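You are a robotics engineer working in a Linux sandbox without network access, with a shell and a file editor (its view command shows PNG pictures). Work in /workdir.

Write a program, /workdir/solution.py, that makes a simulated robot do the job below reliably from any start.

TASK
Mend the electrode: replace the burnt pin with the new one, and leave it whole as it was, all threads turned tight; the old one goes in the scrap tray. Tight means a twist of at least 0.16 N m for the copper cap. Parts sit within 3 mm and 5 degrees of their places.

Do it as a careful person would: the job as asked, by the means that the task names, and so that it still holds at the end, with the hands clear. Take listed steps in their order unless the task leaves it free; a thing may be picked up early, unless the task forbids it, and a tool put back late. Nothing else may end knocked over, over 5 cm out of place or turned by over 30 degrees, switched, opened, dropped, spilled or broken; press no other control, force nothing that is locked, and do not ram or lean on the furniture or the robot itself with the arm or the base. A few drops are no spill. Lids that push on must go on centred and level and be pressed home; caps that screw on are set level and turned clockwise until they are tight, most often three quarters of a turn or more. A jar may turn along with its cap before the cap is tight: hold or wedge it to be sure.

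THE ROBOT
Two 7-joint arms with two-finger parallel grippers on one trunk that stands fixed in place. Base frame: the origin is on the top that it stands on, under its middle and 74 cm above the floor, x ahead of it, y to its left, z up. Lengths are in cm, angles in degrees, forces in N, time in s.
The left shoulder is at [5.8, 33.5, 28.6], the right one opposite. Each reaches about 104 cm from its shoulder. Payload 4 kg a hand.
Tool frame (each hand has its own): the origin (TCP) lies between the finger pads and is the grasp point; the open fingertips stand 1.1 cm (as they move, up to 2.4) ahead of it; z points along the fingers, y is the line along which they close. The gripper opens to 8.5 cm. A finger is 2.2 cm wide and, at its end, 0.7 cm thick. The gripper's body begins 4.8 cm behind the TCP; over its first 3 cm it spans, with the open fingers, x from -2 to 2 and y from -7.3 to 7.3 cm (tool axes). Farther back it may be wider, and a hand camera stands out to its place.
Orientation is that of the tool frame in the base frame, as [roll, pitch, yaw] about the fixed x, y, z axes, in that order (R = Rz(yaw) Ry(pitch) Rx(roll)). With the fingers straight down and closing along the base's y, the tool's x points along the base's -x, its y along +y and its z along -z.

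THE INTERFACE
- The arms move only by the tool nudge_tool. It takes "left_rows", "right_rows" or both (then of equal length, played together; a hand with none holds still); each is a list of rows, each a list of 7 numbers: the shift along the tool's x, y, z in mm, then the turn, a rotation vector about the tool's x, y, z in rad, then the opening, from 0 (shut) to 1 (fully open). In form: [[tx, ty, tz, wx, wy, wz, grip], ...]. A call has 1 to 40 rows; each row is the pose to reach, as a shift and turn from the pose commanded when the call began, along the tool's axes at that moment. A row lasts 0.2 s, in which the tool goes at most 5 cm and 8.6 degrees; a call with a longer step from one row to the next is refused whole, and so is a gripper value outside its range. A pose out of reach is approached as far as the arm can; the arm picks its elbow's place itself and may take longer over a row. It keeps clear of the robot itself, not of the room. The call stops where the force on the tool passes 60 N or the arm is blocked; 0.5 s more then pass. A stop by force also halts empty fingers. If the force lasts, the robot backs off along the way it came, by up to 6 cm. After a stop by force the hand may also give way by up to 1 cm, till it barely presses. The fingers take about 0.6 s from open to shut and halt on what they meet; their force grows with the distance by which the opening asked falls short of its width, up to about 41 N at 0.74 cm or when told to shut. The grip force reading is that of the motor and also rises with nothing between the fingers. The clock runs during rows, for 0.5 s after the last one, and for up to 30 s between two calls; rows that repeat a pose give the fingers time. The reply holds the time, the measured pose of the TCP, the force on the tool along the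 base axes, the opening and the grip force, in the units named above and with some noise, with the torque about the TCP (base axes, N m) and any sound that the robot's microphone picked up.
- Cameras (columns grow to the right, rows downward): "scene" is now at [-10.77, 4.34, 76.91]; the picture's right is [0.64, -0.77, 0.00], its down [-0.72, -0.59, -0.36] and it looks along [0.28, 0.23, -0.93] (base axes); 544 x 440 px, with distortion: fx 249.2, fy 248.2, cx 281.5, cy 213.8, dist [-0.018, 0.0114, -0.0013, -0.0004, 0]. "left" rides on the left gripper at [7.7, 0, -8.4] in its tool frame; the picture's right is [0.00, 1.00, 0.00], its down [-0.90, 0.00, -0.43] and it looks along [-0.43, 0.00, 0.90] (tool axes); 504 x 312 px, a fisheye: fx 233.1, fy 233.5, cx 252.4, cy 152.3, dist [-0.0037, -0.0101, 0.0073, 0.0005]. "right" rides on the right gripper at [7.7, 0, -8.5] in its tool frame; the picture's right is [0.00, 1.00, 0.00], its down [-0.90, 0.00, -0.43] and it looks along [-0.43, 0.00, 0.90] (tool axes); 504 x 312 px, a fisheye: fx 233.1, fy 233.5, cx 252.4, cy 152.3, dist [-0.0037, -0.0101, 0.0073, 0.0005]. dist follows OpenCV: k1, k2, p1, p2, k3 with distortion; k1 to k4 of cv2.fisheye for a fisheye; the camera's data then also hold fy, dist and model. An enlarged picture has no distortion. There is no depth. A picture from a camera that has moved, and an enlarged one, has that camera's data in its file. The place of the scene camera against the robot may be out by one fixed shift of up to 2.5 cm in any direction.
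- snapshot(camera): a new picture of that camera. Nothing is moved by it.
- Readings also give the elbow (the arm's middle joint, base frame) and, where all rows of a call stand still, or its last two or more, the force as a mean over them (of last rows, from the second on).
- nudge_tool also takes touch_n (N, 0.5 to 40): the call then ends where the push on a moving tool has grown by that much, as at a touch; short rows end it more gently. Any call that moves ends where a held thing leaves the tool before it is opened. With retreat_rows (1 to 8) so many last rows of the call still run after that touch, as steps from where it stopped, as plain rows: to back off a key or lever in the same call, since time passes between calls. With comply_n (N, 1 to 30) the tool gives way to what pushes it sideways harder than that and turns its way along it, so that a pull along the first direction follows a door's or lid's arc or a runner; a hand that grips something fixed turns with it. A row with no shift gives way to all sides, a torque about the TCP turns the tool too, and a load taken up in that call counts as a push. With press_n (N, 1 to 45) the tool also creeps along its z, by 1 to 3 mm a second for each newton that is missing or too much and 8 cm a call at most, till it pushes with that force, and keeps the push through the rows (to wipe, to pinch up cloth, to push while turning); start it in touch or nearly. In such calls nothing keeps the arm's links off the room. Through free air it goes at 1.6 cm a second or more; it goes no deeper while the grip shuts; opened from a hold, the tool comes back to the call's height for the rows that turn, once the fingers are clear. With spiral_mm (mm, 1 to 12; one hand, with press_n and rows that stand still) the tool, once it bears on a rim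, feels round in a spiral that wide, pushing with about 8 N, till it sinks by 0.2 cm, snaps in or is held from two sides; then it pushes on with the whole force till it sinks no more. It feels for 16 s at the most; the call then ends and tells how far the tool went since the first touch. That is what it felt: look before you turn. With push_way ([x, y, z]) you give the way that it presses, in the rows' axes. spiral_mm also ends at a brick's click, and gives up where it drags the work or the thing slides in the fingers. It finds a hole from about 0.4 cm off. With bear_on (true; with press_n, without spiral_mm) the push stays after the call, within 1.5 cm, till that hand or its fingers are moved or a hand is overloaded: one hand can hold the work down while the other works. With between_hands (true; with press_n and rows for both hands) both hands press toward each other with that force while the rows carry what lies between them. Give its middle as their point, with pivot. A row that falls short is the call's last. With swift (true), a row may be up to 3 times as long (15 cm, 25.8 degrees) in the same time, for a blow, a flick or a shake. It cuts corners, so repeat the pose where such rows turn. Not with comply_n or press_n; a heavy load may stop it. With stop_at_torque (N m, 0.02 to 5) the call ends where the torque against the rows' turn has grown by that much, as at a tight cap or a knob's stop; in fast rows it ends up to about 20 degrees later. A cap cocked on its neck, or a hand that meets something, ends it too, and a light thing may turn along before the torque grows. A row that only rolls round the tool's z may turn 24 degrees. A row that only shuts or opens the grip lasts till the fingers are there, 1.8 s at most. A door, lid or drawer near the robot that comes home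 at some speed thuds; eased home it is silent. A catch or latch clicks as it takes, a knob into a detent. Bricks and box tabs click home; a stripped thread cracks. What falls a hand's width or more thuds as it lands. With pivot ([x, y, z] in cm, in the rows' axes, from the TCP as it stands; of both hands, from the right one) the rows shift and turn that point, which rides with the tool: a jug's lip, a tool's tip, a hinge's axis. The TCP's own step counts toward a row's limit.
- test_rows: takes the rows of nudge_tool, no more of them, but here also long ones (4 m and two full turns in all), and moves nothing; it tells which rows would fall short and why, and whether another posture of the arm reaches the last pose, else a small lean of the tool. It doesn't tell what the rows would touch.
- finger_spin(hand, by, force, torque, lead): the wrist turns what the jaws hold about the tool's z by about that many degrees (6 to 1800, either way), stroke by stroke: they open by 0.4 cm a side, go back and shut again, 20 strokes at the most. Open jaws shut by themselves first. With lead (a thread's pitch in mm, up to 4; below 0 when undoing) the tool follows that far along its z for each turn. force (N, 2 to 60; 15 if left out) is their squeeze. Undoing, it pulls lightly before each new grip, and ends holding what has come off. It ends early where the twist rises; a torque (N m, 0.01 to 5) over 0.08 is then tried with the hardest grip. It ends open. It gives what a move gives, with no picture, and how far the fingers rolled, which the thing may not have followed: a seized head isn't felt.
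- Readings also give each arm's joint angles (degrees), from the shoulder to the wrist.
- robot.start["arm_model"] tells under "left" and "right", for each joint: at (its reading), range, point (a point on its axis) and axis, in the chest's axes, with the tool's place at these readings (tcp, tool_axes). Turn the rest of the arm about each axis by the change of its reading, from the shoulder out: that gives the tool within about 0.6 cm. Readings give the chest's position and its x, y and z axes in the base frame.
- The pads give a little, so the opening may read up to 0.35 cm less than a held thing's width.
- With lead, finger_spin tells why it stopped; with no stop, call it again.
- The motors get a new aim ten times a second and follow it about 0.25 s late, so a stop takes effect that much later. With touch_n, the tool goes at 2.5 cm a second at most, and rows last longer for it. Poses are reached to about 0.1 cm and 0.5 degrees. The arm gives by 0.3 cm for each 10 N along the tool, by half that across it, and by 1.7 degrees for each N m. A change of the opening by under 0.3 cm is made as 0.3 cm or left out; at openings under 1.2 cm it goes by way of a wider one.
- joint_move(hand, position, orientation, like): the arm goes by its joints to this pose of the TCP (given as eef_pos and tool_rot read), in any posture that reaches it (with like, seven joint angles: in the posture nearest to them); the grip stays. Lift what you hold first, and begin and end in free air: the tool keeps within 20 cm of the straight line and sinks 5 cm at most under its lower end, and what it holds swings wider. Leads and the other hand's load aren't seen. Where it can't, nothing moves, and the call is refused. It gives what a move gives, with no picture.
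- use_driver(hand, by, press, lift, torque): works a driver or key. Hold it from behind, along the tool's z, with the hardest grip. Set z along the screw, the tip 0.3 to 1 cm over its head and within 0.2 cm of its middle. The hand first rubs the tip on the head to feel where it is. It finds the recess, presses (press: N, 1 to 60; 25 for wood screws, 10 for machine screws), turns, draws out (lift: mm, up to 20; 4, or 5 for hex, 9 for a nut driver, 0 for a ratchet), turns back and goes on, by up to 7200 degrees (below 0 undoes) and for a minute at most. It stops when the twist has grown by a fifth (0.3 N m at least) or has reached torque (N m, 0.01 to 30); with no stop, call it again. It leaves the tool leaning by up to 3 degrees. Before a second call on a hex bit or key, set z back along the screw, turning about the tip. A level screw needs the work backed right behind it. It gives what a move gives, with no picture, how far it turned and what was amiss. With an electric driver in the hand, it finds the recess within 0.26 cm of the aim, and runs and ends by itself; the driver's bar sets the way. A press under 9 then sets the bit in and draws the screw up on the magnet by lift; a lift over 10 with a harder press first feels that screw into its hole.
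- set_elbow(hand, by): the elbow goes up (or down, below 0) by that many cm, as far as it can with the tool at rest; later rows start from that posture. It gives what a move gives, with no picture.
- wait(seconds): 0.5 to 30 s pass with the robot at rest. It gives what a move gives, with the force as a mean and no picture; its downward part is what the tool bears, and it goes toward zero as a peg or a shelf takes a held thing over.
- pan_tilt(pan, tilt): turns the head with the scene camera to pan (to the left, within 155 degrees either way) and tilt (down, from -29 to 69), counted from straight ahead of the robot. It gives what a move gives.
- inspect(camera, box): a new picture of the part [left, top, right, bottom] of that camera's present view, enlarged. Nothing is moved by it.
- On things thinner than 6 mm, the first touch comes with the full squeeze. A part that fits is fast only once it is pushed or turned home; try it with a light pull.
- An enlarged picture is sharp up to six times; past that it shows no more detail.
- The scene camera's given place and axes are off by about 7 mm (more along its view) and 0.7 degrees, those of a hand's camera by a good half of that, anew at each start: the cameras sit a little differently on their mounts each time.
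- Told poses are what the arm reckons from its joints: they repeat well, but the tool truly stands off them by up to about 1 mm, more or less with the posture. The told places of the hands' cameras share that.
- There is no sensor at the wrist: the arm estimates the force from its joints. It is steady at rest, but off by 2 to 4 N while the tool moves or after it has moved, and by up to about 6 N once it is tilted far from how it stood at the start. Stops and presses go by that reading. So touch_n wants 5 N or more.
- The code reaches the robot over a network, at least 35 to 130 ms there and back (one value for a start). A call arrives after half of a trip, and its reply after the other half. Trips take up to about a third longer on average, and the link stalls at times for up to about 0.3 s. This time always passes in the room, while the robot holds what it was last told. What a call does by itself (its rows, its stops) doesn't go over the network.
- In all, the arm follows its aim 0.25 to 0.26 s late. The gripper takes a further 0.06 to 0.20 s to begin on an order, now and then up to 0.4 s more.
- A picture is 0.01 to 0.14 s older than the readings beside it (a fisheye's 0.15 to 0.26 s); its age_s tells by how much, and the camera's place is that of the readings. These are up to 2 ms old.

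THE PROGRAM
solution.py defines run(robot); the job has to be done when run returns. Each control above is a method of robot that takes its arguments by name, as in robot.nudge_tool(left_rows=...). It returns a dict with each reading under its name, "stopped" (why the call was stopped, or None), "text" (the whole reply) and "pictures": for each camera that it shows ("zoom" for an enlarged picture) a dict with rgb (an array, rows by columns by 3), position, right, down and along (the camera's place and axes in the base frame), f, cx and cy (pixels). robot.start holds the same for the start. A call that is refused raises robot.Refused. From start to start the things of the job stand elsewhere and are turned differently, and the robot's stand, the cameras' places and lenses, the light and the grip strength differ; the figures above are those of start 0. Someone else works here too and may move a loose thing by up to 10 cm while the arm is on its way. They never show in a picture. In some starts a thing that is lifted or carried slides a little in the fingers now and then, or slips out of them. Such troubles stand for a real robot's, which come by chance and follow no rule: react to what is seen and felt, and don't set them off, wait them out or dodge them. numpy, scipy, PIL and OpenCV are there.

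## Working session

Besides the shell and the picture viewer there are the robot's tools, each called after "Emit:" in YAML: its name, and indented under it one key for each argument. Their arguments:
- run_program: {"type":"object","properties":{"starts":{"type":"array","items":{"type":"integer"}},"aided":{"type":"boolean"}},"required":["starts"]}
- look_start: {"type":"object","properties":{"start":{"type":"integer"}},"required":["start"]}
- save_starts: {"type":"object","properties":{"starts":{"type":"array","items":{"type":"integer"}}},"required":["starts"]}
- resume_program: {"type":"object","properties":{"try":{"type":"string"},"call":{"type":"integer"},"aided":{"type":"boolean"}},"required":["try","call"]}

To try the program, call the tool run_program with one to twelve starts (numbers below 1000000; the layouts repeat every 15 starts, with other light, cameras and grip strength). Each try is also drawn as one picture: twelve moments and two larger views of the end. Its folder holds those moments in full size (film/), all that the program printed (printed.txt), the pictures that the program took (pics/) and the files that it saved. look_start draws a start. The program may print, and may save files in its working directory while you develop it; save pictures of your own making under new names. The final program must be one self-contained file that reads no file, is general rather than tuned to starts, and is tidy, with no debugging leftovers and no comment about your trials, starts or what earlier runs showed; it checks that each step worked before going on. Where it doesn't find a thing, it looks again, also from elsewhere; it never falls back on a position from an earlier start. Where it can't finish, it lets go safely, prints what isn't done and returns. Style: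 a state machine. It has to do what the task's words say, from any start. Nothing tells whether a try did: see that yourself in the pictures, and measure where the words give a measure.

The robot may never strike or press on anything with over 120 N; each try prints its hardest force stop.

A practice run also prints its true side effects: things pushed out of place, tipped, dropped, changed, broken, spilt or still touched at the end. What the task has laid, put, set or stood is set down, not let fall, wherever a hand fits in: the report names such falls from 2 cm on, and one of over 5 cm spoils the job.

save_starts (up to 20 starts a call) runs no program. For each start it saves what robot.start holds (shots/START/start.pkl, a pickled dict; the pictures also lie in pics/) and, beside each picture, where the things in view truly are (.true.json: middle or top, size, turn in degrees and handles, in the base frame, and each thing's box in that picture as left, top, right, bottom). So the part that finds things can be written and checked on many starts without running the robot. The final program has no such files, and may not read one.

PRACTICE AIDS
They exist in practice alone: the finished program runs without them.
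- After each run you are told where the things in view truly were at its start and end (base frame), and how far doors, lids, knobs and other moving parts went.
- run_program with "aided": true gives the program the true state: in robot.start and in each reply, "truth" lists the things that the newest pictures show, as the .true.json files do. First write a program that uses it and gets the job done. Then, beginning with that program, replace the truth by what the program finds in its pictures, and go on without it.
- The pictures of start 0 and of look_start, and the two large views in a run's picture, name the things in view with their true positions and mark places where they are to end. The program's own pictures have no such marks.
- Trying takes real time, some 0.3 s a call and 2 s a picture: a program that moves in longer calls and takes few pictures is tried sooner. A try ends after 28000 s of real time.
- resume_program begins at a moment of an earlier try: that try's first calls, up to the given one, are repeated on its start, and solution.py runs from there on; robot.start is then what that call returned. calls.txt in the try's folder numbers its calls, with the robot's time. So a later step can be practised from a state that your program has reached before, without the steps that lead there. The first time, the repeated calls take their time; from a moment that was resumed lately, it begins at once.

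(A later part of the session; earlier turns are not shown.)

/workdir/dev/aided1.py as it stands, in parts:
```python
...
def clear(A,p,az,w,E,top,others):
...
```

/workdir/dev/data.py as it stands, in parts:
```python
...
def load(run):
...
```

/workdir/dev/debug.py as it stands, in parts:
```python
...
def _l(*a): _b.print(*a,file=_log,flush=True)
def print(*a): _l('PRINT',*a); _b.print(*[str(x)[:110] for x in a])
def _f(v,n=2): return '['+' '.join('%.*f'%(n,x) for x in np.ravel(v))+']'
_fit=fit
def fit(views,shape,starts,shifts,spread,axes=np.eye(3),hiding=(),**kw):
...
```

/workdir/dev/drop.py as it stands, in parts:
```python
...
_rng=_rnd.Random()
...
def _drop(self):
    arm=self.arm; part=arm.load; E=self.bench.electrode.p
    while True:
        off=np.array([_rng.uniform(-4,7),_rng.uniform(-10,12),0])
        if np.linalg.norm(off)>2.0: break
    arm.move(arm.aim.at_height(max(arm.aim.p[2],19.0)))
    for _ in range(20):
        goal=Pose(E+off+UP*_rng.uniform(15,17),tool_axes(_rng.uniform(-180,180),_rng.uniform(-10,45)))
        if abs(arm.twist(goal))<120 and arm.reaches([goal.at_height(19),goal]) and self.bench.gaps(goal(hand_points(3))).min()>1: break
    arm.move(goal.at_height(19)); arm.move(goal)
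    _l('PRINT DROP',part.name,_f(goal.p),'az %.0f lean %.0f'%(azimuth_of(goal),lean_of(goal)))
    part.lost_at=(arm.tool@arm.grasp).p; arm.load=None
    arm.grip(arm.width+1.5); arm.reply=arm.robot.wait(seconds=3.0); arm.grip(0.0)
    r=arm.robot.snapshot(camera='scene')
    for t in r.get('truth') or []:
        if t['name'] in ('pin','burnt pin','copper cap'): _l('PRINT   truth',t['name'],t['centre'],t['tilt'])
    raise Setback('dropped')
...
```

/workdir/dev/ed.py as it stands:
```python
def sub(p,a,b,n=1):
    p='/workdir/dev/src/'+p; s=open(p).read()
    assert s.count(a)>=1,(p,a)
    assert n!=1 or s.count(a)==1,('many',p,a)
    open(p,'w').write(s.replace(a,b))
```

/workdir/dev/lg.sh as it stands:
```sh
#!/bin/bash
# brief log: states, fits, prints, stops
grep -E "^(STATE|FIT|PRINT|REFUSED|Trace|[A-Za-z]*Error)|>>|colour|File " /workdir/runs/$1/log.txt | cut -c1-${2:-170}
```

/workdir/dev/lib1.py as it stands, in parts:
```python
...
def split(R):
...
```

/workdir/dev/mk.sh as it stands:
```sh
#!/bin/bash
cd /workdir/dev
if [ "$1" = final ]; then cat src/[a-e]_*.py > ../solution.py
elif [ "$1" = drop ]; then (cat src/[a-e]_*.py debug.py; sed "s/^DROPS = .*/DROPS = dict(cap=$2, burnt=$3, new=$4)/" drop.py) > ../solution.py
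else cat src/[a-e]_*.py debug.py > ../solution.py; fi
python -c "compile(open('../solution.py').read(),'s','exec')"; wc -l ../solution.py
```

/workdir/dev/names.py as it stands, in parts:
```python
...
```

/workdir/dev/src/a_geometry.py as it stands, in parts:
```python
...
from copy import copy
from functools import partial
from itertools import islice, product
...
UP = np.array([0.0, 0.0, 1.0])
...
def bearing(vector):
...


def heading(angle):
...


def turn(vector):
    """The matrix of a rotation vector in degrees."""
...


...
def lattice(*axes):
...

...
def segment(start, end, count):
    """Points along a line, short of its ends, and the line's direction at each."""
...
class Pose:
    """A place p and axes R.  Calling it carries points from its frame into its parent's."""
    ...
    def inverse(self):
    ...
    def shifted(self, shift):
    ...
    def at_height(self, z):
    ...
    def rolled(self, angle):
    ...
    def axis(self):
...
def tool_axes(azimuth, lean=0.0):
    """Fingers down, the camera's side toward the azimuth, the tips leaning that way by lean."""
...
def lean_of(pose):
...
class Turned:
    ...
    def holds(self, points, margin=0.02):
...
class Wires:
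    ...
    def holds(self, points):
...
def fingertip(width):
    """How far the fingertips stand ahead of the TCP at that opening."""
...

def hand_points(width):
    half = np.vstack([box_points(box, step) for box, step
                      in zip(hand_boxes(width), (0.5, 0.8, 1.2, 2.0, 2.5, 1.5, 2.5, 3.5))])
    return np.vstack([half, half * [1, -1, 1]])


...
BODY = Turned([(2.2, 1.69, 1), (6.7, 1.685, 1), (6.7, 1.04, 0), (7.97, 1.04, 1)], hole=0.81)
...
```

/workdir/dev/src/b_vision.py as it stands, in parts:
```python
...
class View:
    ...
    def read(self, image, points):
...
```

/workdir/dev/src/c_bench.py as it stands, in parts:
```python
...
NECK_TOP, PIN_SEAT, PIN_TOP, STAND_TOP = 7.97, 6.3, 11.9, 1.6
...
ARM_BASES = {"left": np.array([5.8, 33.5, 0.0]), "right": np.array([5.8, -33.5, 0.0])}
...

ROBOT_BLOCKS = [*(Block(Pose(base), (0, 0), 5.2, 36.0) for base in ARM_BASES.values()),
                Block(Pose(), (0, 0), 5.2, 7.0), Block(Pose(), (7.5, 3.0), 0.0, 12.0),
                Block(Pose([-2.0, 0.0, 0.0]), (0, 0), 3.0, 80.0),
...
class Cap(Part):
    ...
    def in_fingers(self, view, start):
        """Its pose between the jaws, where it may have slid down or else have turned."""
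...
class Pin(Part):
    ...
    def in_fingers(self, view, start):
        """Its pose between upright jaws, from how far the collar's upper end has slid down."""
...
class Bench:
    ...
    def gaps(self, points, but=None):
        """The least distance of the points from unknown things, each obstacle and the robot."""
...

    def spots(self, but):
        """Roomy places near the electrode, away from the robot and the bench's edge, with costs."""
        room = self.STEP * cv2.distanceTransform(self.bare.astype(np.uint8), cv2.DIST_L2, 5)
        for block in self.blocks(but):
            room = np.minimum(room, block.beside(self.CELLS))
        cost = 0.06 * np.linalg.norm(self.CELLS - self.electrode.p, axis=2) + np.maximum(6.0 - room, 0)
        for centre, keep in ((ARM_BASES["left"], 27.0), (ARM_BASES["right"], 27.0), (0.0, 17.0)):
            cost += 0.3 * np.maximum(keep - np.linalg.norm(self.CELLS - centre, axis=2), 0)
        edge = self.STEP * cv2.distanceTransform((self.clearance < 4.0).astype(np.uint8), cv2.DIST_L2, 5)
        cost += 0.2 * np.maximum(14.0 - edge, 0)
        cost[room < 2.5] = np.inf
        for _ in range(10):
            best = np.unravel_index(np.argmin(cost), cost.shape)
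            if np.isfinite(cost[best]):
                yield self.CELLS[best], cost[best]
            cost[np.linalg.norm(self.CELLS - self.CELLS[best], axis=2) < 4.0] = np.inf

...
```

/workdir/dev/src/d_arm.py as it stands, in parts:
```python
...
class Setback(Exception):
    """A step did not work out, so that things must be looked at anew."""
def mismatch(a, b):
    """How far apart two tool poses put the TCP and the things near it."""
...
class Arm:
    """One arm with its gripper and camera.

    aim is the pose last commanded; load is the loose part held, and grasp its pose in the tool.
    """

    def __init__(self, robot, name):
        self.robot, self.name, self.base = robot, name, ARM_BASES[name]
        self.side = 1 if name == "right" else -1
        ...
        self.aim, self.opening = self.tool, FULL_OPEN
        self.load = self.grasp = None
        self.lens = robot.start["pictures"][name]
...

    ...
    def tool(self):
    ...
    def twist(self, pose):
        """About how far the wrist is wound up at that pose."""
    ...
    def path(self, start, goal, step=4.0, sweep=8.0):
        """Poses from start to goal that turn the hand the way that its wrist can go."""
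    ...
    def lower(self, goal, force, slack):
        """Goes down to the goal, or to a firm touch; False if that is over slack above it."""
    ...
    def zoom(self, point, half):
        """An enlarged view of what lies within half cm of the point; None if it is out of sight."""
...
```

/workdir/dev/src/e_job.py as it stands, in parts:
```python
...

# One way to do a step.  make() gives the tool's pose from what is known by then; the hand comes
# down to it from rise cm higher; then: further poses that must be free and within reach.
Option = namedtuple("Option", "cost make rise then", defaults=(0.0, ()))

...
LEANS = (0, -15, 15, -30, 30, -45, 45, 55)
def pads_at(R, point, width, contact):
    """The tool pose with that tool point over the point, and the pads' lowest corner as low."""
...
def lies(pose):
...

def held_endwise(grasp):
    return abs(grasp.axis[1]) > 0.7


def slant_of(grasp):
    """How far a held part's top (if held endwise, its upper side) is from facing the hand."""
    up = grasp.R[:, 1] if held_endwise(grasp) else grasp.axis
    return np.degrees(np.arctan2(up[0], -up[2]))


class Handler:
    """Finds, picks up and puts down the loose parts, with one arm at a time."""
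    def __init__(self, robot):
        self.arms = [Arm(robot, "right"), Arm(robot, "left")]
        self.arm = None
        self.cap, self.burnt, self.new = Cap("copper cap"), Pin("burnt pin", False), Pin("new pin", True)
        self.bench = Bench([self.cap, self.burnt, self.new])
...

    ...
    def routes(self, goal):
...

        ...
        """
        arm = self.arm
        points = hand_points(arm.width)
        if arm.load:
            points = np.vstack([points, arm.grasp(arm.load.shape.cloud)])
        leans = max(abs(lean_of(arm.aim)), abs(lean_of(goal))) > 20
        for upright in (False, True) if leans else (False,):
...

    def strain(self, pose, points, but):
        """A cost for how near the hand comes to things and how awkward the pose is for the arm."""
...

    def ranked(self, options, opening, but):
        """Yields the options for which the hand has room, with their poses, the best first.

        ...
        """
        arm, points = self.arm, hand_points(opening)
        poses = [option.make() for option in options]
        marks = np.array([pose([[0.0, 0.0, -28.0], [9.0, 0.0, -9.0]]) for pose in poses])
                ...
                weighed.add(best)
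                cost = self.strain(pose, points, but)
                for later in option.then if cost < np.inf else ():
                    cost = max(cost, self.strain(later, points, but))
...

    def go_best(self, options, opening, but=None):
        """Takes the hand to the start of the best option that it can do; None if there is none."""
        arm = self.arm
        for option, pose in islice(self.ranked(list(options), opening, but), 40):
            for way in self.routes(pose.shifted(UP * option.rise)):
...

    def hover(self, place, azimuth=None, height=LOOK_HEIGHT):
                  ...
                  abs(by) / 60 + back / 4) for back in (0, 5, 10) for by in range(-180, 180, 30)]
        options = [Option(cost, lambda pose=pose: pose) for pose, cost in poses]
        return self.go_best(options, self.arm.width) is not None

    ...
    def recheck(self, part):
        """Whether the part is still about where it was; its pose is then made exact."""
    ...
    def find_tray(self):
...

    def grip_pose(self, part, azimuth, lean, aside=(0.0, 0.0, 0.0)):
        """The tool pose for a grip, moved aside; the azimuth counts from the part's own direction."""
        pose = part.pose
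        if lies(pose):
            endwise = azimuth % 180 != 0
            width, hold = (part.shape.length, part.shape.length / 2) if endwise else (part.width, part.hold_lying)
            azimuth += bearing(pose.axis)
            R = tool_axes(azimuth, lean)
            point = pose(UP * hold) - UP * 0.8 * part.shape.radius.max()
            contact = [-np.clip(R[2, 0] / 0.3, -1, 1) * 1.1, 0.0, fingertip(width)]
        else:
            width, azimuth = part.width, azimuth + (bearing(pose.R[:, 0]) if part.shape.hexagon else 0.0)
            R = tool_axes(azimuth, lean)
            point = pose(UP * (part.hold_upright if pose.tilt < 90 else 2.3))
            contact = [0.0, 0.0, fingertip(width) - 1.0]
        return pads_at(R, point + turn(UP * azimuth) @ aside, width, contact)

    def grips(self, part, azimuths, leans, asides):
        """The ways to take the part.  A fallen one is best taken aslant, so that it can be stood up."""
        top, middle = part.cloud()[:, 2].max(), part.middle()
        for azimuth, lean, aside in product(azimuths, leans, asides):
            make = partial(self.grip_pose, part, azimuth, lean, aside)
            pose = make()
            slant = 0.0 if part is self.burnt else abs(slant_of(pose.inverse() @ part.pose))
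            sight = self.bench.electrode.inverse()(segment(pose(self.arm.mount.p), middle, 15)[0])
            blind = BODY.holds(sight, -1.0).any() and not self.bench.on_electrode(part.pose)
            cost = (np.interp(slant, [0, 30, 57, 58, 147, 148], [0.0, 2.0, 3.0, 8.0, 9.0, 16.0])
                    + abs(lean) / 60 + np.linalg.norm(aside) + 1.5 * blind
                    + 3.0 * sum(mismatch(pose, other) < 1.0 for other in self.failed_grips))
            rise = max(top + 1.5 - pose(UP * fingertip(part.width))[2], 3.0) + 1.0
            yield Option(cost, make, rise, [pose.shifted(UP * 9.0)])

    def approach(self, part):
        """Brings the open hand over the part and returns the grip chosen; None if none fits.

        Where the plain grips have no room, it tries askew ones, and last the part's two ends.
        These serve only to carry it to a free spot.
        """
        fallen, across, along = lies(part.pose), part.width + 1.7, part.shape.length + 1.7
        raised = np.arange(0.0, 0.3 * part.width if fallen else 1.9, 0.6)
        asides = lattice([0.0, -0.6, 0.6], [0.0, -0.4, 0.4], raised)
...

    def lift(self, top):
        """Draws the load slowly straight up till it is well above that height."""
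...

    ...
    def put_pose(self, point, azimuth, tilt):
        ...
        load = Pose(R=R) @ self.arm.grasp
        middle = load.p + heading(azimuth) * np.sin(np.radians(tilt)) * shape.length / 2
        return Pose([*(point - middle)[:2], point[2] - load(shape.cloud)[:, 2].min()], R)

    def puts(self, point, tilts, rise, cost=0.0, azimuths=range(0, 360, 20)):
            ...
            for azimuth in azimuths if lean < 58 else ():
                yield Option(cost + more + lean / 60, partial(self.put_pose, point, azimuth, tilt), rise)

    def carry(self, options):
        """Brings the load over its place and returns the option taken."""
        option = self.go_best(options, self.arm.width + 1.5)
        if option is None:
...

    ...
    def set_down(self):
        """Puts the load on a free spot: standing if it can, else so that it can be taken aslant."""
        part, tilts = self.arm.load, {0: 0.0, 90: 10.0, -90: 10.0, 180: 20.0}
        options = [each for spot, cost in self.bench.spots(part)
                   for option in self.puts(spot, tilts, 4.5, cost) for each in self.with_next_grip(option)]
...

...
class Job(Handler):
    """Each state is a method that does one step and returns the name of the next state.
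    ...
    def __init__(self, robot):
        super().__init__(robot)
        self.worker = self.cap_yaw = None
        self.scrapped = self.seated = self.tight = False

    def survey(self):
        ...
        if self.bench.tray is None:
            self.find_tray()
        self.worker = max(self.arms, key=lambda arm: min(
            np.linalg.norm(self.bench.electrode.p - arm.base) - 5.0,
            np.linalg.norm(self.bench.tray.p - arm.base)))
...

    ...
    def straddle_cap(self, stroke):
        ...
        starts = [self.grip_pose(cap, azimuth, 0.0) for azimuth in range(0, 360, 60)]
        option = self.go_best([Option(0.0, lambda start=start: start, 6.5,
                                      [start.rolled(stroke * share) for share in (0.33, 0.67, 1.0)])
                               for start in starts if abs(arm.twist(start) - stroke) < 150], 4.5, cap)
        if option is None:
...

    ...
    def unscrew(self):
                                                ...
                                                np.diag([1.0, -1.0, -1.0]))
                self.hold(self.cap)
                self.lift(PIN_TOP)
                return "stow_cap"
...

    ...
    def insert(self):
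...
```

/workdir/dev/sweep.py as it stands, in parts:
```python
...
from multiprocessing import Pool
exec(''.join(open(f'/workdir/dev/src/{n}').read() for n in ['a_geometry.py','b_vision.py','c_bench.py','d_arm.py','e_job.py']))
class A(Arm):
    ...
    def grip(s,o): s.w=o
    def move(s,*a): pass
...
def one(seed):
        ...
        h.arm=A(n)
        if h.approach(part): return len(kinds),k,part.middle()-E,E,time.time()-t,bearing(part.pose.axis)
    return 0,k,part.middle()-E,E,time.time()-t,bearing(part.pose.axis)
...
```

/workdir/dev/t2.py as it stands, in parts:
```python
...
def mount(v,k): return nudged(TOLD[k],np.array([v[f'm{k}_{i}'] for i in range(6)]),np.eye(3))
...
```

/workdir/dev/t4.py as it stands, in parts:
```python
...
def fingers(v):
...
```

```bash
cd /workdir/dev; cat > /tmp/e4.py <<'EOF'
import sys; sys.path.insert(0,'/workdir/dev')
from ed import sub
s=open('/workdir/dev/src/e_job.py').read()
a=s.index('    def grip_pose(self, part'); b=s.index('    def lift(self, top):')
s=s[:a]+'''    def grip_pose(self, part, azimuth, lean, aside=(0.0, 0.0, 0.0)):
        """The tool pose for a grip, moved aside; the azimuth counts from the part's own direction."""
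        pose, shape = part.pose, part.shape
        width = shape.length if lies(pose) and azimuth % 180 == 90 else part.width
        facing = azimuth + bearing(pose.axis if lies(pose) else pose.R[:, 0])
        R = tool_axes(facing, lean)
        if lies(pose):
            along = shape.length / 2 if azimuth % 180 else part.hold_lying
            point = pose(UP * along) - UP * 0.8 * shape.radius.max()
            contact = [-np.clip(R[2, 0] / 0.3, -1, 1) * 1.1, 0.0, fingertip(width)]
        else:
            point = pose(UP * (part.hold_upright if pose.tilt < 90 else 2.3))
            contact = [0.0, 0.0, fingertip(width) - 1.0]
        return pads_at(R, point + turn(UP * facing) @ aside, width, contact)

    def grips(self, part, askew):
        """The ways to take the part.  A fallen one is best taken aslant, so that it can be stood up.

        Askew grips are for where the others have no room, and serve only to move the part clear.
        """
        cloud, middle, fallen = part.cloud(), part.middle(), lies(part.pose)
        azimuths, asides = range(0, 360, 180 if fallen else part.symmetry), np.zeros((1, 3))
        if askew:
            raised = np.arange(0.0, 0.3 * part.width if fallen else 1.9, 0.6)
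            azimuths, asides = range(0, 360, 30), lattice([-0.6, 0.0, 0.6], [-0.35, 0.0, 0.35], raised)
        for azimuth, lean, aside in product(azimuths, LEANS, asides):
            make = partial(self.grip_pose, part, azimuth, lean, aside)
            pose = make()
            slant = 0.0 if askew or part is self.burnt else abs(slant_of(pose.inverse() @ part.pose))
            sight = self.bench.electrode.inverse()(segment(pose(self.arm.mount.p), middle, 15)[0])
            blind = BODY.holds(sight, -1.0).any() and not self.bench.on_electrode(part.pose)
            cost = (np.interp(slant, [0, 30, 57, 58, 147, 148], [0.0, 2.0, 3.0, 8.0, 9.0, 16.0])
                    + abs(lean) / 60 + np.linalg.norm(aside) + 1.5 * blind + (azimuth % 90 > 0) * askew
                    + 3.0 * sum(mismatch(pose, other) < 1.0 for other in self.failed_grips))
            opening = max(np.ptp(cloud @ pose.R[:, 1]) + 1.2, part.width + 1.7)
            rise = max(cloud[:, 2].max() + 1.5 - pose(UP * fingertip(part.width))[2], 3.0) + 1.0
            yield Option(cost, make, opening, rise, [pose.shifted(UP * 9.0)])

    def hold(self, part):
        """Takes note that the shut fingers hold the part, which they centre and square."""
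        arm = self.arm
        grasp = arm.tool.inverse() @ part.pose
        if not self.makeshift:
            spin = 30.0 if arm.width > part.width + 0.25 else 0.0
            R = turn([0.0, -slant_of(grasp), 0.0]) @ np.diag([1.0, -1.0, -1.0]) @ turn(UP * spin)
            grasp = Pose(grasp.p * [1, 0, 1], R)
        arm.load, arm.grasp, arm.lean_taken, part.pose = part, grasp, lean_of(arm.tool), None

    def pick_up(self, part):
        """Takes the part from where it was just seen; False if this arm can't get at it."""
        arm = self.arm
        for self.makeshift in (False, True):
            option = self.go_best(self.grips(part, self.makeshift), part)
            if option:
                break
        else:
            return False
        on_electrode = self.bench.on_electrode(part.pose)
        self.failed_grips.append(option.make())
        arm.grip(option.opening)
        if not on_electrode and not self.recheck(part):
            raise Setback(f"the {part.name} is no longer where it was")
        arm.move(option.make().shifted(UP * (option.rise - 1.0)), 1.5)
        if not arm.lower(option.make(), 8.0, 0.25):
            raise Setback(f"the hand met something on its way down to the {part.name}")
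        if not on_electrode and not self.recheck(part):
            raise Setback(f"the {part.name} is no longer where it was")
        if mismatch(arm.tool, option.make()) > 0.12:
            arm.move(option.make(), 0.3)
        arm.grip(0.0)
        if not part.width - 0.25 < arm.width < option.opening - 0.5:
            raise Setback(f"the fingers missed the {part.name}")
        self.failed_grips.clear()
        self.hold(part)
        self.lift((PIN_TOP if part is self.cap else NECK_TOP) if on_electrode else 2.0)
        return True

'''+s[b:]
open('/workdir/dev/src/e_job.py','w').write(s)
sub('e_job.py','''def held_endwise(grasp):
    return abs(grasp.axis[1]) > 0.7


def slant_of(grasp):
    """How far a held part's top (if held endwise, its upper side) is from facing the hand."""
    up = grasp.R[:, 1] if held_endwise(grasp) else grasp.axis
    return np.degrees(np.arctan2(up[0], -up[2]))
''','''def slant_of(grasp):
    """How far a held part's axis is from pointing back along the fingers."""
    return np.degrees(np.arctan2(grasp.axis[0], -grasp.axis[2]))
''')
sub('e_job.py','''# One way to do a step.  make() gives the tool's pose from what is known by then; the hand comes
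# down to it from rise cm higher; then: further poses that must be free and within reach.
Option = namedtuple("Option", "cost make rise then", defaults=(0.0, ()))''','''# One way to do a step.  make() gives the tool's pose from what is known by then; the hand needs room
# there at that opening, and comes down from rise cm higher; then: further poses that it must manage.
Option = namedtuple("Option", "cost make opening rise then", defaults=(0.0, ()))''')
sub('e_job.py','def ranked(self, options, opening, but):','def ranked(self, options, but):')
sub('e_job.py','''        arm, points = self.arm, hand_points(opening)
        poses = [option.make() for option in options]''','''        arm, poses = self.arm, [option.make() for option in options]''')
sub('e_job.py','''                cost = self.strain(pose, points, but)
''','''                points = hand_points(round(option.opening, 1))
                cost = self.strain(pose, points, but)
''')
sub('a_geometry.py','def hand_points(width):','@cache\ndef hand_points(width):')
sub('a_geometry.py','import partial','import cache, partial')
sub('e_job.py','def go_best(self, options, opening, but=None):','def go_best(self, options, but=None):')
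sub('e_job.py','self.ranked(list(options), opening, but)','self.ranked(list(options), but)')
sub('e_job.py','''Option(cost, lambda pose=pose: pose) for pose, cost in poses]
        return self.go_best(options, self.arm.width) is not None''','''Option(cost, lambda pose=pose: pose, self.arm.width) for pose, cost in poses]
        return self.go_best(options) is not None''')
sub('e_job.py','''        middle = load.p + heading(azimuth) * np.sin(np.radians(tilt)) * shape.length / 2
''','''        middle = load(UP * shape.length / 2) if lies(load) else load.p
''')
sub('e_job.py','''                yield Option(cost + more + lean / 60, partial(self.put_pose, point, azimuth, tilt), rise)
''','''                make = partial(self.put_pose, point, azimuth, tilt)
                yield Option(cost + more + lean / 60, make, self.arm.width + 1.5, rise)
''')
sub('e_job.py','self.go_best(options, self.arm.width + 1.5)','self.go_best(options)')
sub('e_job.py','''        part, tilts = self.arm.load, {0: 0.0, 90: 10.0, -90: 10.0, 180: 20.0}
''','''        part, tilts = self.arm.load, {slant_of(self.arm.grasp) - self.arm.lean_taken: 20.0}
        if not self.makeshift:
            tilts.update({0: 0.0, 90: 10.0, -90: 10.0})
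''')
sub('e_job.py','''        arm = self.arm
        close = arm.zoom((arm.tool @ arm.grasp)(UP * arm.load.shape.length / 2), 3.4)
        arm.grasp = close.tool.inverse() @ arm.load.in_fingers(close, close.tool @ arm.grasp)
''','''        arm = self.arm
        if not self.makeshift:
            close = arm.zoom((arm.tool @ arm.grasp)(UP * arm.load.shape.length / 2), 3.4)
            arm.grasp = close.tool.inverse() @ arm.load.in_fingers(close, close.tool @ arm.grasp)
''')
sub('e_job.py','''        option = self.go_best([Option(0.0, lambda start=start: start, 6.5,
                                      [start.rolled(stroke * share) for share in (0.33, 0.67, 1.0)])
                               for start in starts if abs(arm.twist(start) - stroke) < 150], 4.5, cap)''','''        option = self.go_best([Option(0.0, lambda start=start: start, 4.5, 6.5,
                                      [start.rolled(stroke * share) for share in (0.33, 0.67, 1.0)])
                               for start in starts if abs(arm.twist(start) - stroke) < 150], cap)''')
sub('e_job.py','''                self.hold(self.cap)
''','''                self.makeshift = False
                self.hold(self.cap)
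''')
sub('e_job.py','''        self.find_tray()
        tray = self.bench.tray
''','''        if self.makeshift:
            self.set_down()
            return "take_burnt"
        self.find_tray()
        tray = self.bench.tray
''')
sub('d_arm.py','self.load = self.grasp = None','self.load = self.grasp = self.lean_taken = None')
sub('d_arm.py','''    aim is the pose last commanded; load is the loose part held, and grasp its pose in the tool.
''','''    aim is the pose last commanded; load is the loose part held, grasp its pose in the tool, and
    lean_taken the hand's lean when it took it.
''')
sub('c_bench.py','(0, 0), 5.2, 36.0)','(0, 0), 4.9, 36.0)')
sub('c_bench.py','(0, 0), 5.2, 7.0)','(0, 0), 4.9, 7.0)')
EOF
python /tmp/e4.py; python --version
python - <<'EOF'
s=open('/workdir/dev/sweep.py').read()
s=s.replace("if h.approach(part): return","if h.go_best(h.grips(part,False),part) or h.go_best(h.grips(part,True),part): return")
open('/workdir/dev/sweep.py','w').write(s)
EOF
OMP_NUM_THREADS=1 timeout 560 python sweep.py cap 200
```

```text
Python 3.13.15
Counter({1: 121, 2: 69, 0: 9, 4: 1}) time max 52
stance 1 rel [-10.5  22.5   1.5] abs [ 4.  40.5  1.5] brg -166
stance 1 rel [-11.8  21.9   1.5] abs [ 2.7 39.9  1.5] brg -100
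stance 1 rel [-7.  -3.1  1.5] abs [ 7.5 -5.1  1.5] brg -130
stance 0 rel [-14.1  -4.8   1.8] abs [ 0.4 -6.8  1.8] brg 0
stance 1 rel [-5.1  9.2  1.5] abs [ 9.4 27.2  1.5] brg 127
stance 1 rel [-8.3 24.7  1.5] abs [ 6.2 42.7  1.5] brg 134
stance 0 rel [-5.1 10.1  1.7] abs [ 9.4 28.1  1.7] brg 0
stance 1 rel [-6.7 -6.6  1.5] abs [7.8 1.4 1.5] brg -128
stance 1 rel [-8.6 23.3  1.5] abs [ 5.9 41.3  1.5] brg -130
```

```bash
cd /workdir/dev; cat > /tmp/e5.py <<'EOF'
import sys; sys.path.insert(0,'/workdir/dev')
from ed import sub
sub('e_job.py','''        arm = self.arm
        for self.makeshift in (False, True):
            option = self.go_best(self.grips(part, self.makeshift), part)
            if option:
                break
        else:
            return False
        on_electrode = self.bench.on_electrode(part.pose)
        self.failed_grips.append(option.make())
        arm.grip(option.opening)
''','''        arm, on_electrode = self.arm, self.bench.on_electrode(part.pose)
        arm.grip(part.width + 1.7)
        plain = self.go_best(self.grips(part, askew=False), part)
        option = plain or self.go_best(self.grips(part, askew=True), part)
        if option is None:
            return False
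        self.makeshift = plain is None
        self.failed_grips.append(option.make())
        if option.opening > arm.opening:
            arm.grip(option.opening)
''')
sub('c_bench.py','def spots(self, but):','def spots(self, but, base):')
sub('c_bench.py','''        for centre, keep in ((ARM_BASES["left"], 27.0), (ARM_BASES["right"], 27.0), (0.0, 17.0)):
''','''        for centre, keep in ((base, 27.0), (base * [1, -1, 1], 21.0), (0.0, 17.0)):
''')
sub('e_job.py','self.bench.spots(part)','self.bench.spots(part, self.worker.base)')
sub('e_job.py','''        self.arm = None
        self.cap,''','''        self.arm = self.worker = None
        self.cap,''')
sub('e_job.py','self.worker = self.cap_yaw = None','self.cap_yaw = None')
s=open('/workdir/dev/debug.py').read()
s=s.replace("def print(*a): _l('PRINT',*a); _b.print(*[str(x)[:110] for x in a])","def print(*a):\n    _l('PRINT',*a)\n    if a[0].startswith(('Done','Not')): _b.print(a[0][:60])")
s+='''_pk_up=Handler.pick_up
def _pu(self,part):
    try: return _pk_up(self,part)
    finally: _l('PRINT   pick makeshift',self.makeshift,'lean %.0f'%lean_of(self.arm.aim),self.arm.name,'w %.2f'%self.arm.width) if self.makeshift or abs(lean_of(self.arm.aim))>5 else 0
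Handler.pick_up=_pu
'''
open('/workdir/dev/debug.py','w').write(s)
s=open('/workdir/dev/drop.py').read()
a=s.index('    while True:'); b=s.index('    _l(\'PRINT DROP')
s=s[:a]+'''    arm.move(arm.aim.at_height(max(arm.aim.p[2],20.0)))
    for _ in range(300):
        off=np.array([_rng.uniform(-6,6),_rng.uniform(-13,14),0])
        goal=Pose(E+off,tool_axes(_rng.uniform(-180,180),_rng.uniform(-30,55)))
        goal=goal.shifted(UP*(_rng.uniform(3.2,5.5)-(goal@arm.grasp)(part.shape.cloud)[:,2].min()))
        if abs(arm.twist(goal))<120 and self.bench.gaps(np.vstack([goal(hand_points(5)),(goal@arm.grasp)(part.shape.cloud)])).min()>0.3 and self.go_best([Option(0,lambda:goal,5,0.0)]): break
'''+s[b:]
s=s.replace("_l('PRINT   truth',t['name'],t['centre'],t['tilt'])","t['name'].split()[0]==part.name.replace('new ','').split()[0] and _l('PRINT   truth',t['name'],t['centre'],t['tilt'])")
s+='''_pr=print; _bad=[0]
def print(*a):
    _pr(*a); _bad[0]=_bad[0]+1 if 'dropped' not in a[0] else 0
    if _bad[0]>=5 or (_bad[0]>=2 and ('nowhere' in a[0] or 'neither' in a[0])): Job.MAX_VISITS=0
'''
open('/workdir/dev/drop.py','w').write(s)
EOF
python /tmp/e5.py; ./mk.sh drop 5 0 0; python names.py
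cat > dl.sh <<'EOF'
#!/bin/bash
# drop log: prints and the winning identify fits only
grep -E "^(PRINT|REFUSED|Trace|[A-Za-z]*Error|FIT.*(identify|see_on).* q(0.[5-9]|1))|File " /workdir/runs/$1/log.txt | grep -v ": dropped" | sed -E 's/PRINT //; s/copper cap/cap/; s/ [0-9.]+s$//; s/FIT //' | cut -c1-${2:-120}
EOF
chmod +x dl.sh
```

```text
1713 ../solution.py
undefined {}
unused []
attr? []
```

Emit:
run_program:
  starts: [2,6,3,14]
  aided: true

```text
start 2: the program ran to its end; ended at 365 s after 219 calls; force stops 0; side effects: none; picture: runs/027_start2/film.png
truly, at the start (base frame, cm): pin middle [19.6, 3.3, 2.8], turned -126.0 degrees; copper cap middle [14.5, 8.0, 8.5], turned 90.0 degrees; burnt pin middle [14.5, 8.0, 9.1], turned 90.0 degrees; scrap top [15.5, -8.0, 0.4], turned 90.0 degrees; scrap tray middle [15.5, -8.0, 1.4], turned 90.0 degrees; pin stand middle [16.5, 23.0, 0.8], turned 90.0 degrees
truly, at the end (base frame, cm): pin middle [19.6, 3.3, 2.8], turned -126.0 degrees; copper cap middle [8.8, 0.6, 1.7], turned 85.0 degrees; burnt pin middle [14.5, 8.0, 9.1], turned 92.0 degrees; scrap top [15.5, -8.0, 0.4], turned 90.0 degrees; scrap tray middle [15.5, -8.0, 1.4], turned 90.0 degrees; pin stand middle [16.5, 23.0, 0.8], turned 90.0 degrees; welded offcut middle [19.5, -56.0, 1.1], turned 96.0 degrees; sample box right lid wing middle [19.8, -70.9, 0.2], turned to 0.0 degrees (shut 90.0, open 0.0); electrode leaflet middle [-22.1, 11.3, 13.3], turned 84.0 degrees; red puck middle [11.5, -56.0, 1.0], turned 90.0 degrees; sample box right back ear middle [20.7, -78.5, 0.2], turned to 0.0 degrees (shut 90.0, open 0.0); sample box lid flap middle [10.5, -64.3, 0.2], turned to 0.0 degrees (shut 90.0, open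 0.0); sample box lid middle [10.5, -71.1, 0.2], turned to -0.0 degrees (shut 90.0, open 0.0); sample box back wall middle [10.5, -78.4, 0.2], turned to -0.0 degrees (shut 90.0, open 0.0); sample box right side middle [20.8, -86.2, 0.2], turned to 0.0 degrees (shut 90.0, open 0.0)
truly, parts that move: sample box right lid wing turns from 90 (shut) to 0 (open) degrees: 0 at the start, 0 to 0 on the way, 0 at the end; sample box right back ear turns from 90 (shut) to 0 (open) degrees: 0 at the start, 0 to 0 on the way, 0 at the end; sample box lid flap turns from 90 (shut) to 0 (open) degrees: 0 at the start, 0 to 0 on the way, 0 at the end; sample box lid turns from 90 (shut) to 0 (open) degrees: -0 at the start, -0 to -0 on the way, -0 at the end; sample box back wall turns from 90 (shut) to 0 (open) degrees: -0 at the start, -0 to -0 on the way, -0 at the end; sample box right side turns from 90 (shut) to 0 (open) degrees: 0 at the start, 0 to 0 on the way, 0 at the end
Not finished: the burnt pin is not in the scrap tray; the ne

start 6: the program ran to its end; ended at 395 s after 764 calls; force stops 0; side effects: le cap is still touched; picture: runs/027_start6/film.png
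truly, at the start (base frame, cm): pin middle [8.8, 20.4, 2.8], turned 164.0 degrees; copper cap middle [14.5, 18.0, 8.5], turned 90.0 degrees; burnt pin middle [14.5, 18.0, 9.1], turned 90.0 degrees; scrap top [15.5, 2.0, 0.4], turned 90.0 degrees; scrap tray middle [15.5, 2.0, 1.4], turned 90.0 degrees; pin stand middle [16.5, 33.0, 0.8], turned 90.0 degrees
truly, at the end (base frame, cm): pin middle [8.8, 20.4, 2.8], turned 164.0 degrees; copper cap middle [20.2, 54.5, 21.0], turned 71.0 degrees; burnt pin middle [14.5, 18.0, 9.1], turned 90.0 degrees; scrap top [15.5, 2.0, 0.4], turned 90.0 degrees; pin stand middle [16.5, 33.0, 0.8], turned 90.0 degrees; sample box right lid wing middle [19.8, -60.9, 0.2], turned to 0.0 degrees (shut 90.0, open 0.0); sample box right back ear middle [20.7, -68.5, 0.2], turned to 0.0 degrees (shut 90.0, open 0.0); sample box right side middle [20.8, -76.2, 0.2], turned to 0.0 degrees (shut 90.0, open 0.0); welded offcut middle [19.5, -46.0, 1.1], turned 96.0 degrees; sample box lid middle [10.5, -61.1, 0.2], turned to -0.0 degrees (shut 90.0, open 0.0); sample box back wall middle [10.5, -68.4, 0.2], turned to -0.0 degrees (shut 90.0, open 0.0); sample box lid flap middle [10.5, -54.3, 0.2], turned to 0.0 degrees (shut 90.0, open 0.0); red puck middle [11.5, -46.0, 1.0], turned 90.0 degrees; sample box right front ear middle [20.7, -84.0, 0.2], turned to 0.0 degrees (shut 90.0, open 0.0); sample box middle [10.5, -76.2, 0.2], turned 0.0 degrees; sample box left lid wing middle [1.2, -60.9, 0.2], turned to 0.0 degrees (shut 90.0, open 0.0)
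truly, parts that move: sample box right back ear turns from 90 (shut) to 0 (open) degrees: 0 at the start, 0 to 0 on the way, 0 at the end; sample box right side turns from 90 (shut) to 0 (open) degrees: 0 at the start, 0 to 0 on the way, 0 at the end; sample box lid turns from 90 (shut) to 0 (open) degrees: -0 at the start, -0 to -0 on the way, -0 at the end; sample box back wall turns from 90 (shut) to 0 (open) degrees: -0 at the start, -0 to -0 on the way, -0 at the end; sample box lid flap turns from 90 (shut) to 0 (open) degrees: 0 at the start, 0 to 0 on the way, 0 at the end; sample box right front ear turns from 90 (shut) to 0 (open) degrees: 0 at the start, 0 to 0 on the way, 0 at the end; sample box left lid wing turns from 90 (shut) to 0 (open) degrees: 0 at the start, 0 to 0 on the way, 0 at the end; sample box front wall turns from 90 (shut) to 0 (open) degrees: -0 at the start, -0 to -0 on the way, -0 at the end
Not finished: the burnt pin is not in the scrap tray; the ne

start 3: the program crashed; ended at 139 s after 88 calls; force stops 0; side effects: le cap is still touched; picture: runs/027_start3/film.png
truly, at the start (base frame, cm): pin middle [23.6, 20.3, 2.8], turned 145.0 degrees; copper cap middle [14.5, 8.0, 8.5], turned 90.0 degrees; burnt pin middle [14.5, 8.0, 9.1], turned 90.0 degrees; scrap top [15.5, -8.0, 0.4], turned 90.0 degrees; scrap tray middle [15.5, -8.0, 1.4], turned 90.0 degrees; pin stand middle [16.5, 23.0, 0.8], turned 90.0 degrees
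truly, at the end (base frame, cm): pin middle [23.6, 20.3, 2.8], turned 145.0 degrees; copper cap middle [14.6, 8.1, 18.9], turned 90.0 degrees; burnt pin middle [14.5, 8.0, 9.1], turned 90.0 degrees; scrap top [15.5, -8.0, 0.4], turned 90.0 degrees; pin stand middle [16.5, 23.0, 0.8], turned 90.0 degrees; scrap tray middle [15.5, -8.0, 1.4], turned 90.0 degrees; electrode leaflet middle [-18.9, 8.5, 13.3], turned 97.0 degrees
Traceback (most recent call last):
  File "solution.py", line 1668, in run
    try: _run(_Robot(robot))
         ~~~~^^^^^^^^^^^^^^^
  File "solution.py", line 1593, in run
    state = getattr(job, state)()
  File "solution.py", line 1700, in g
    if DROPS[key]>0 and cond(self): DROPS[key]-=1; _drop(self)
                                                   ~~~~~^^^^^^
  File "solution.py", line 1689, in _drop
    if abs(arm.twist(goal))<120 and self.bench.gaps(np.vstack([goal(hand_points(5)),(goal@arm.grasp)(part.shape.cloud)])).min()>0.3 and self.go_best([Option(0,lambda:goal,5,0.0)]): break
                                                                                                                                        ~~~~~~~~~~~~^^^^^^^^^^^^^^^^^^^^^^^^^^^^^^^
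  File "solution.py", line 984, in go_best
    for option, pose in islice(self.ranked(list(options), but), 40):
                        ~~~~~~^^^^^^^^^^^^^^^^^^^^^^^^^^^^^^^^^^^^^
  File "solution.py", line 972, in ranked
    costs += np.where(unlike < 1.5, np.inf, unlike < 6.0)
numpy._core._exceptions._UFuncOutputCastingError: Cannot cast ufunc 'add' output from dtype('float64') to dtype('int64') with casting rule 'same_kind'

start 14: the program ran to its end; ended at 332 s after 217 calls; force stops 4, the hardest at 81 N; side effects: le scrap tipped; le scrap was pushed out of place; picture: runs/027_start14/film.png
truly, at the start (base frame, cm): pin middle [23.7, 1.1, 2.8], turned 21.0 degrees; copper cap middle [14.5, 3.0, 8.5], turned 90.0 degrees; burnt pin middle [14.5, 3.0, 9.1], turned 90.0 degrees; scrap top [15.5, -13.0, 0.4], turned 90.0 degrees; scrap tray middle [15.5, -13.0, 1.4], turned 90.0 degrees; pin stand middle [16.5, 18.0, 0.8], turned 90.0 degrees
truly, at the end (base frame, cm): pin middle [23.7, 1.1, 2.8], turned 21.0 degrees; copper cap middle [23.3, -4.9, 1.7], turned 100.0 degrees; burnt pin middle [14.5, 3.0, 9.1], turned 94.0 degrees; scrap top [20.0, -2.1, 6.5], turned 174.0 degrees; scrap tray middle [21.0, -2.1, 6.5], turned 174.0 degrees; pin stand middle [16.5, 18.0, 0.8], turned 90.0 degrees; welded offcut middle [19.5, -61.0, 1.1], turned 96.0 degrees; red puck middle [11.5, -61.0, 1.0], turned 90.0 degrees; sample box right lid wing middle [19.8, -75.9, 0.2], turned to 0.0 degrees (shut 90.0, open 0.0); sample box lid flap middle [10.5, -69.3, 0.2], turned to 0.0 degrees (shut 90.0, open 0.0); sample box right back ear middle [20.7, -83.5, 0.2], turned to 0.0 degrees (shut 90.0, open 0.0); sample box lid middle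 [10.5, -76.1, 0.2], turned to -0.0 degrees (shut 90.0, open 0.0); sample box back wall middle [10.5, -83.4, 0.2], turned to -0.0 degrees (shut 90.0, open 0.0)
truly, parts that move: sample box right lid wing turns from 90 (shut) to 0 (open) degrees: 0 at the start, 0 to 0 on the way, 0 at the end; sample box lid flap turns from 90 (shut) to 0 (open) degrees: 0 at the start, 0 to 0 on the way, 0 at the end; sample box right back ear turns from 90 (shut) to 0 (open) degrees: 0 at the start, 0 to 0 on the way, 0 at the end; sample box lid turns from 90 (shut) to 0 (open) degrees: -0 at the start, -0 to -0 on the way, -0 at the end; sample box back wall turns from 90 (shut) to 0 (open) degrees: -0 at the start, -0 to -0 on the way, -0 at the end
Not finished: the burnt pin is not in the scrap tray; the ne
```

```bash
cd /workdir; for s in 2 6 3 14; do echo == $s; dev/dl.sh 027_start$s | awk '/DROP/{c=1} c'; done
```

```text
== 2
DROP cap [20.44 20.24 6.54] az 173 lean -12
  truth cap [24.5, 18.8, 1.5] 90
15 identify CAP q0.91 [22.69 18.97 1.50] tilt 90.1 yaw 85  ERR [-0.07 0.02 -0.00] tilt 90 cap
  pick makeshift False lean 45 right w 3.44
  pick makeshift False lean -30 right w 4.68
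take_cap: the cap is no longer where it was
  pick makeshift False lean -30 right w 3.00
DROP cap [11.14 -1.54 7.52] az 23 lean -29
  truth cap [8.8, 0.6, 1.7] 90
33 identify CAP q0.51 [10.50 0.54 1.51] tilt 89.9 yaw -94  ERR [-0.05 0.08 -0.18] tilt 90 cap
take_cap: neither hand can get at the cap
44 identify CAP q0.60 [10.47 0.47 1.52] tilt 89.5 yaw -95  ERR [-0.08 0.01 -0.17] tilt 90 cap
take_cap: neither hand can get at the cap
Not finished: the burnt pin is not in the scrap tray; the new pin is not in the electrode; the cap is not screwed on tig
== 6
DROP cap [14.51 7.53 6.70] az 165 lean 27
  truth cap [13.8, 7.7, 4.5] 10
12 identify CAP q0.82 [13.74 2.67 3.90] tilt 180.0 yaw 8  ERR [0.04 0.07 -0.05] tilt 180 cap
13 identify CAP q0.82 [13.75 2.67 3.89] tilt 179.9 yaw 68  ERR [0.05 0.07 -0.06] tilt 180 cap
16 identify CAP q0.70 [13.84 2.59 3.90] tilt 180.0 yaw 8  ERR [0.14 -0.01 -0.05] tilt 180 cap
  pick makeshift False lean -45 right w 4.76
take_cap: the cap is no longer where it was
  pick makeshift False lean 45 right w 3.00
26 identify CAP q0.83 [20.57 48.47 3.50] tilt 180.0 yaw 40  ERR [-0.03 0.07 -0.05] tilt 180 cap
  pick makeshift False lean 45 right w 4.84
take_cap: the cap is no longer where it was
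32 identify CAP q0.85 [20.35 54.61 3.50] tilt 180.0 yaw 40  ERR [0.05 0.21 -0.05] tilt 180 cap
33 identify CAP q0.53 [19.63 52.49 5.10] tilt 180.0 yaw 41  ERR [-0.67 -1.91 1.55] tilt 180 cap
  pick makeshift True lean -0 left w 3.00
put_cap: there is no way to put the cap down
put_cap: there is no way to put the cap down
put_cap: there is no way to put the cap down
While stopping: there is no way to put the cap down
While stopping: there is no way to put the cap down
Not finished: the burnt pin is not in the scrap tray; the new pin is not in the electrode; the cap is not screwed on tig
== 3
== 14
DROP cap [14.37 -3.22 8.23] az -70 lean -24
  truth cap [14.1, -1.8, 4.0] 0
11 identify CAP q0.89 [14.07 -1.71 2.20] tilt 0.0 yaw 6  ERR [-0.03 0.09 -0.05] tilt 0 cap
  pick makeshift False lean -15 left w 2.99
DROP cap [18.50 -7.94 7.89] az -19 lean 5
  truth cap [17.6, -9.3, 1.9] 90
16 identify CAP q0.81 [19.24 -8.72 1.89] tilt 90.0 yaw -76  ERR [-0.06 0.17 -0.01] tilt 90 cap
  pick makeshift True lean -15 left w 2.97
put_cap: the cap slipped out of the fingers
32 identify CAP q0.87 [24.70 -4.31 1.51] tilt 82.9 yaw -74  ERR [-0.07 0.12 0.03] tilt 83 cap
  pick makeshift True lean 26 left w 5.52
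take_cap: the left arm was stopped: stopped in row 9 (left hand): the force on the tool passed its limit at 81 N (the re
  pick makeshift True lean 14 left w 6.25
take_cap: the left arm was stopped: stopped in row 2 (left hand): the force on the tool passed its limit at 64 N (the re
44 identify CAP q0.88 [24.89 -4.29 1.48] tilt 83.4 yaw -76  ERR [-0.09 0.18 -0.02] tilt 83 cap
  pick makeshift True lean 13 left w 5.04
take_cap: the left arm was stopped: stopped in row 8 (left hand): the force on the tool passed its limit at 70 N (the re
  pick makeshift True lean 13 left w 5.04
take_cap: the left arm was stopped: stopped in row 6 (left hand): the force on the tool passed its limit at 72 N (the re
Not finished: the burnt pin is not in the scrap tray; the new pin is not in the electrode; the cap is not screwed on tig
```

```bash
cd /workdir; dev/lg.sh 027_start2 130 | grep -B3 -A3 "no longer" | grep -v STATE; echo; grep -v "^      off" runs/027_start6/log.txt | awk '/lean 45 right w 3.00/{c=1} c' | awk '/FIT 26/{exit} 1' | cut -c1-150 | sed -E 's/short by.*//; s/row [0-9, ]+//g' | uniq -c | head -70
```

```text
FIT 22 recheck CAP q0.73 [-1.82 14.06 0.00] tilt 0.0 yaw 56  ERR [0.18 0.06 -0.05] tilt 0 copper cap 0.2s
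FIT 23 recheck CAP q0.39 [-1.64 14.03 0.00] tilt 0.0 yaw 56  ERR [0.36 0.03 -0.05] tilt 0 copper cap 0.2s
PRINT   pick makeshift False lean -30 right w 4.68
PRINT take_cap: the copper cap is no longer where it was
FIT 24 recheck CAP q0.85 [-1.83 14.07 0.00] tilt 0.0 yaw 56  ERR [0.17 0.07 -0.05] tilt 0 copper cap 0.2s

      1 PRINT   pick makeshift False lean 45 right w 3.00
      1 STATE put_cap
      4   test right hand would fall short: (: joint 4 at its end (1 is at the shoulder); 
      1   test right hand would fall short: (: joint 6 at its end (1 is at the shoulder); 
      1   test right hand would fall short: (: joint 4 at its end (1 is at the shoulder); 
      1   test right hand would fall short: (: joint 6, 7 at its end (1 is at the shoulder); 
      1   test right hand would fall short: (: joint 4 at its end (1 is at the shoulder); 
      1   test right hand would fall short: (: joint 6, 7 at its end (1 is at the shoulder); 
      1   test right hand would fall short: (: joint 4 at its end (1 is at the shoulder); 
      1   test every row is in reach
      1   148 t212 nudge r[14.56 2.76 17.12] az-172.2 ln44.9 F[-1 -0 -3] Tz-0.11 w3.00 gf44 
      1   149 t217 nudge r[20.62 47.66 16.97] az100.1 ln44.9 F[-1 -0 -1] Tz-0.10 w3.00 gf45 
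      1   150 t218 nudge r[20.62 47.67 16.92] az100.1 ln44.8 F[-1 -0 -1] Tz-0.07 w3.00 gf45 
      1   151 t219 nudge r[20.53 47.72 8.07] az100.2 ln44.9 F[-1 -1 0] Tz-0.09 w3.00 gf45 
      1   152 inspect
      1 FIT 23 in_fingers CAP q0.62 [20.54 48.56 7.88] tilt 179.9 yaw -80 grasp [0.51 0.00 0.71] slant -135.1 ERR [0.04 0.06 0.03] tilt 180 copper cap 0.1s
      1   153 t221 nudge r[20.65 47.61 4.77] az100.2 ln44.9 F[-1 -1 -0] Tz-0.06 w3.00 gf44 
      1   154 t223 nudge r[20.68 47.66 3.65] az99.8 ln44.9 F[-1 -2 3] Tz-0.13 w3.00 gf44 touch_n 
      1   155 t225 nudge r[20.69 47.63 3.43] az99.7 ln44.9 F[-1 -0 1] Tz0.02 w4.52 gf0 
      1   156 t227 nudge r[20.65 47.60 8.41] az99.8 ln44.9 F[-0 -1 0] Tz0.02 w4.52 gf0 
      1 STATE take_cap
      2   test right hand would fall short: (: joint 4 at its end (1 is at the shoulder); 
      1   test right hand would fall short: (: the arm would meet the other arm; 
      5   test right hand would fall short: (: joint 4 at its end (1 is at the shoulder); 
      1   test right hand would fall short: (: the arm would meet the other arm; 
     11   test right hand would fall short: (: joint 4 at its end (1 is at the shoulder); 
      1   test right hand would fall short: (: the arm would meet the other arm; 
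      3   test right hand would fall short: (: joint 4 at its end (1 is at the shoulder); 
      1   test right hand would fall short: (: the arm would meet the other arm; 
      1   test right hand would fall short: (: joint 4 at its end (1 is at the shoulder); 
      1   test right hand would fall short: (: the arm would meet the other arm; 
      7   test right hand would fall short: (: joint 4 at its end (1 is at the shoulder); 
      1   test right hand would fall short: (: the arm would meet the other arm; 
      1   test right hand would fall short: (: joint 4 at its end (1 is at the shoulder); 
      1   test right hand would fall short: (: the arm would meet the other arm; 
      5   test right hand would fall short: (: joint 4 at its end (1 is at the shoulder); 
      1   test right hand would fall short: (: the arm would meet the other arm; 
      5   test right hand would fall short: (: joint 4 at its end (1 is at the shoulder); 
      1   test right hand would fall short: (: the arm would meet the other arm; 
      1   test right hand would fall short: (: joint 4 at its end (1 is at the shoulder); 
      1   test right hand would fall short: (: the arm would meet the other arm; 
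      3   test right hand would fall short: (: joint 4 at its end (1 is at the shoulder); 
      1   test right hand would fall short: (: the arm would meet the other arm; 
      3   test right hand would fall short: (: joint 4 at its end (1 is at the shoulder); 
      1   test right hand would fall short: (: the arm would meet the other arm; 
      7   test right hand would fall short: (: joint 4 at its end (1 is at the shoulder); 
      1   test right hand would fall short: (: the arm would meet the other arm; 
      1   test right hand would fall short: (: joint 4 at its end (1 is at the shoulder); 
      1   test right hand would fall short: (: the arm would meet the other arm; 
     13   test right hand would fall short: (: joint 4 at its end (1 is at the shoulder); 
      1   test right hand would fall short: (: the arm would meet the other arm; 
      1   test right hand would fall short: (: joint 4 at its end (1 is at the shoulder); 
      1   test right hand would fall short: (: the arm would meet the other arm; 
      3   test right hand would fall short: (: joint 4 at its end (1 is at the shoulder); 
      1   test right hand would fall short: (: the arm would meet the other arm; 
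      5   test right hand would fall short: (: joint 4 at its end (1 is at the shoulder); 
      1   test right hand would fall short: (: the arm would meet the other arm; 
      1   test right hand would fall short: (: joint 4 at its end (1 is at the shoulder); 
      1   test right hand would fall short: (: the arm would meet the other arm; 
      5   test right hand would fall short: (: joint 4 at its end (1 is at the shoulder); 
      1   test right hand would fall short: (: the arm would meet the other arm; 
      3   test right hand would fall short: (: joint 4 at its end (1 is at the shoulder); 
      1   test right hand would fall short: (: the arm would meet the other arm; 
      5   test right hand would fall short: (: joint 4 at its end (1 is at the shoulder); 
      1   test right hand would fall short: (: the arm would meet the other arm; 
      1   test right hand would fall short: (: joint 4 at its end (1 is at the shoulder); 
      1   test right hand would fall short: (: the arm would meet the other arm; 
      3   test right hand would fall short: (: joint 4 at its end (1 is at the shoulder); 
      1   test right hand would fall short: (: the arm would meet the other arm; 
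      1   test right hand would fall short: (: joint 4 at its end (1 is at the shoulder); 
```

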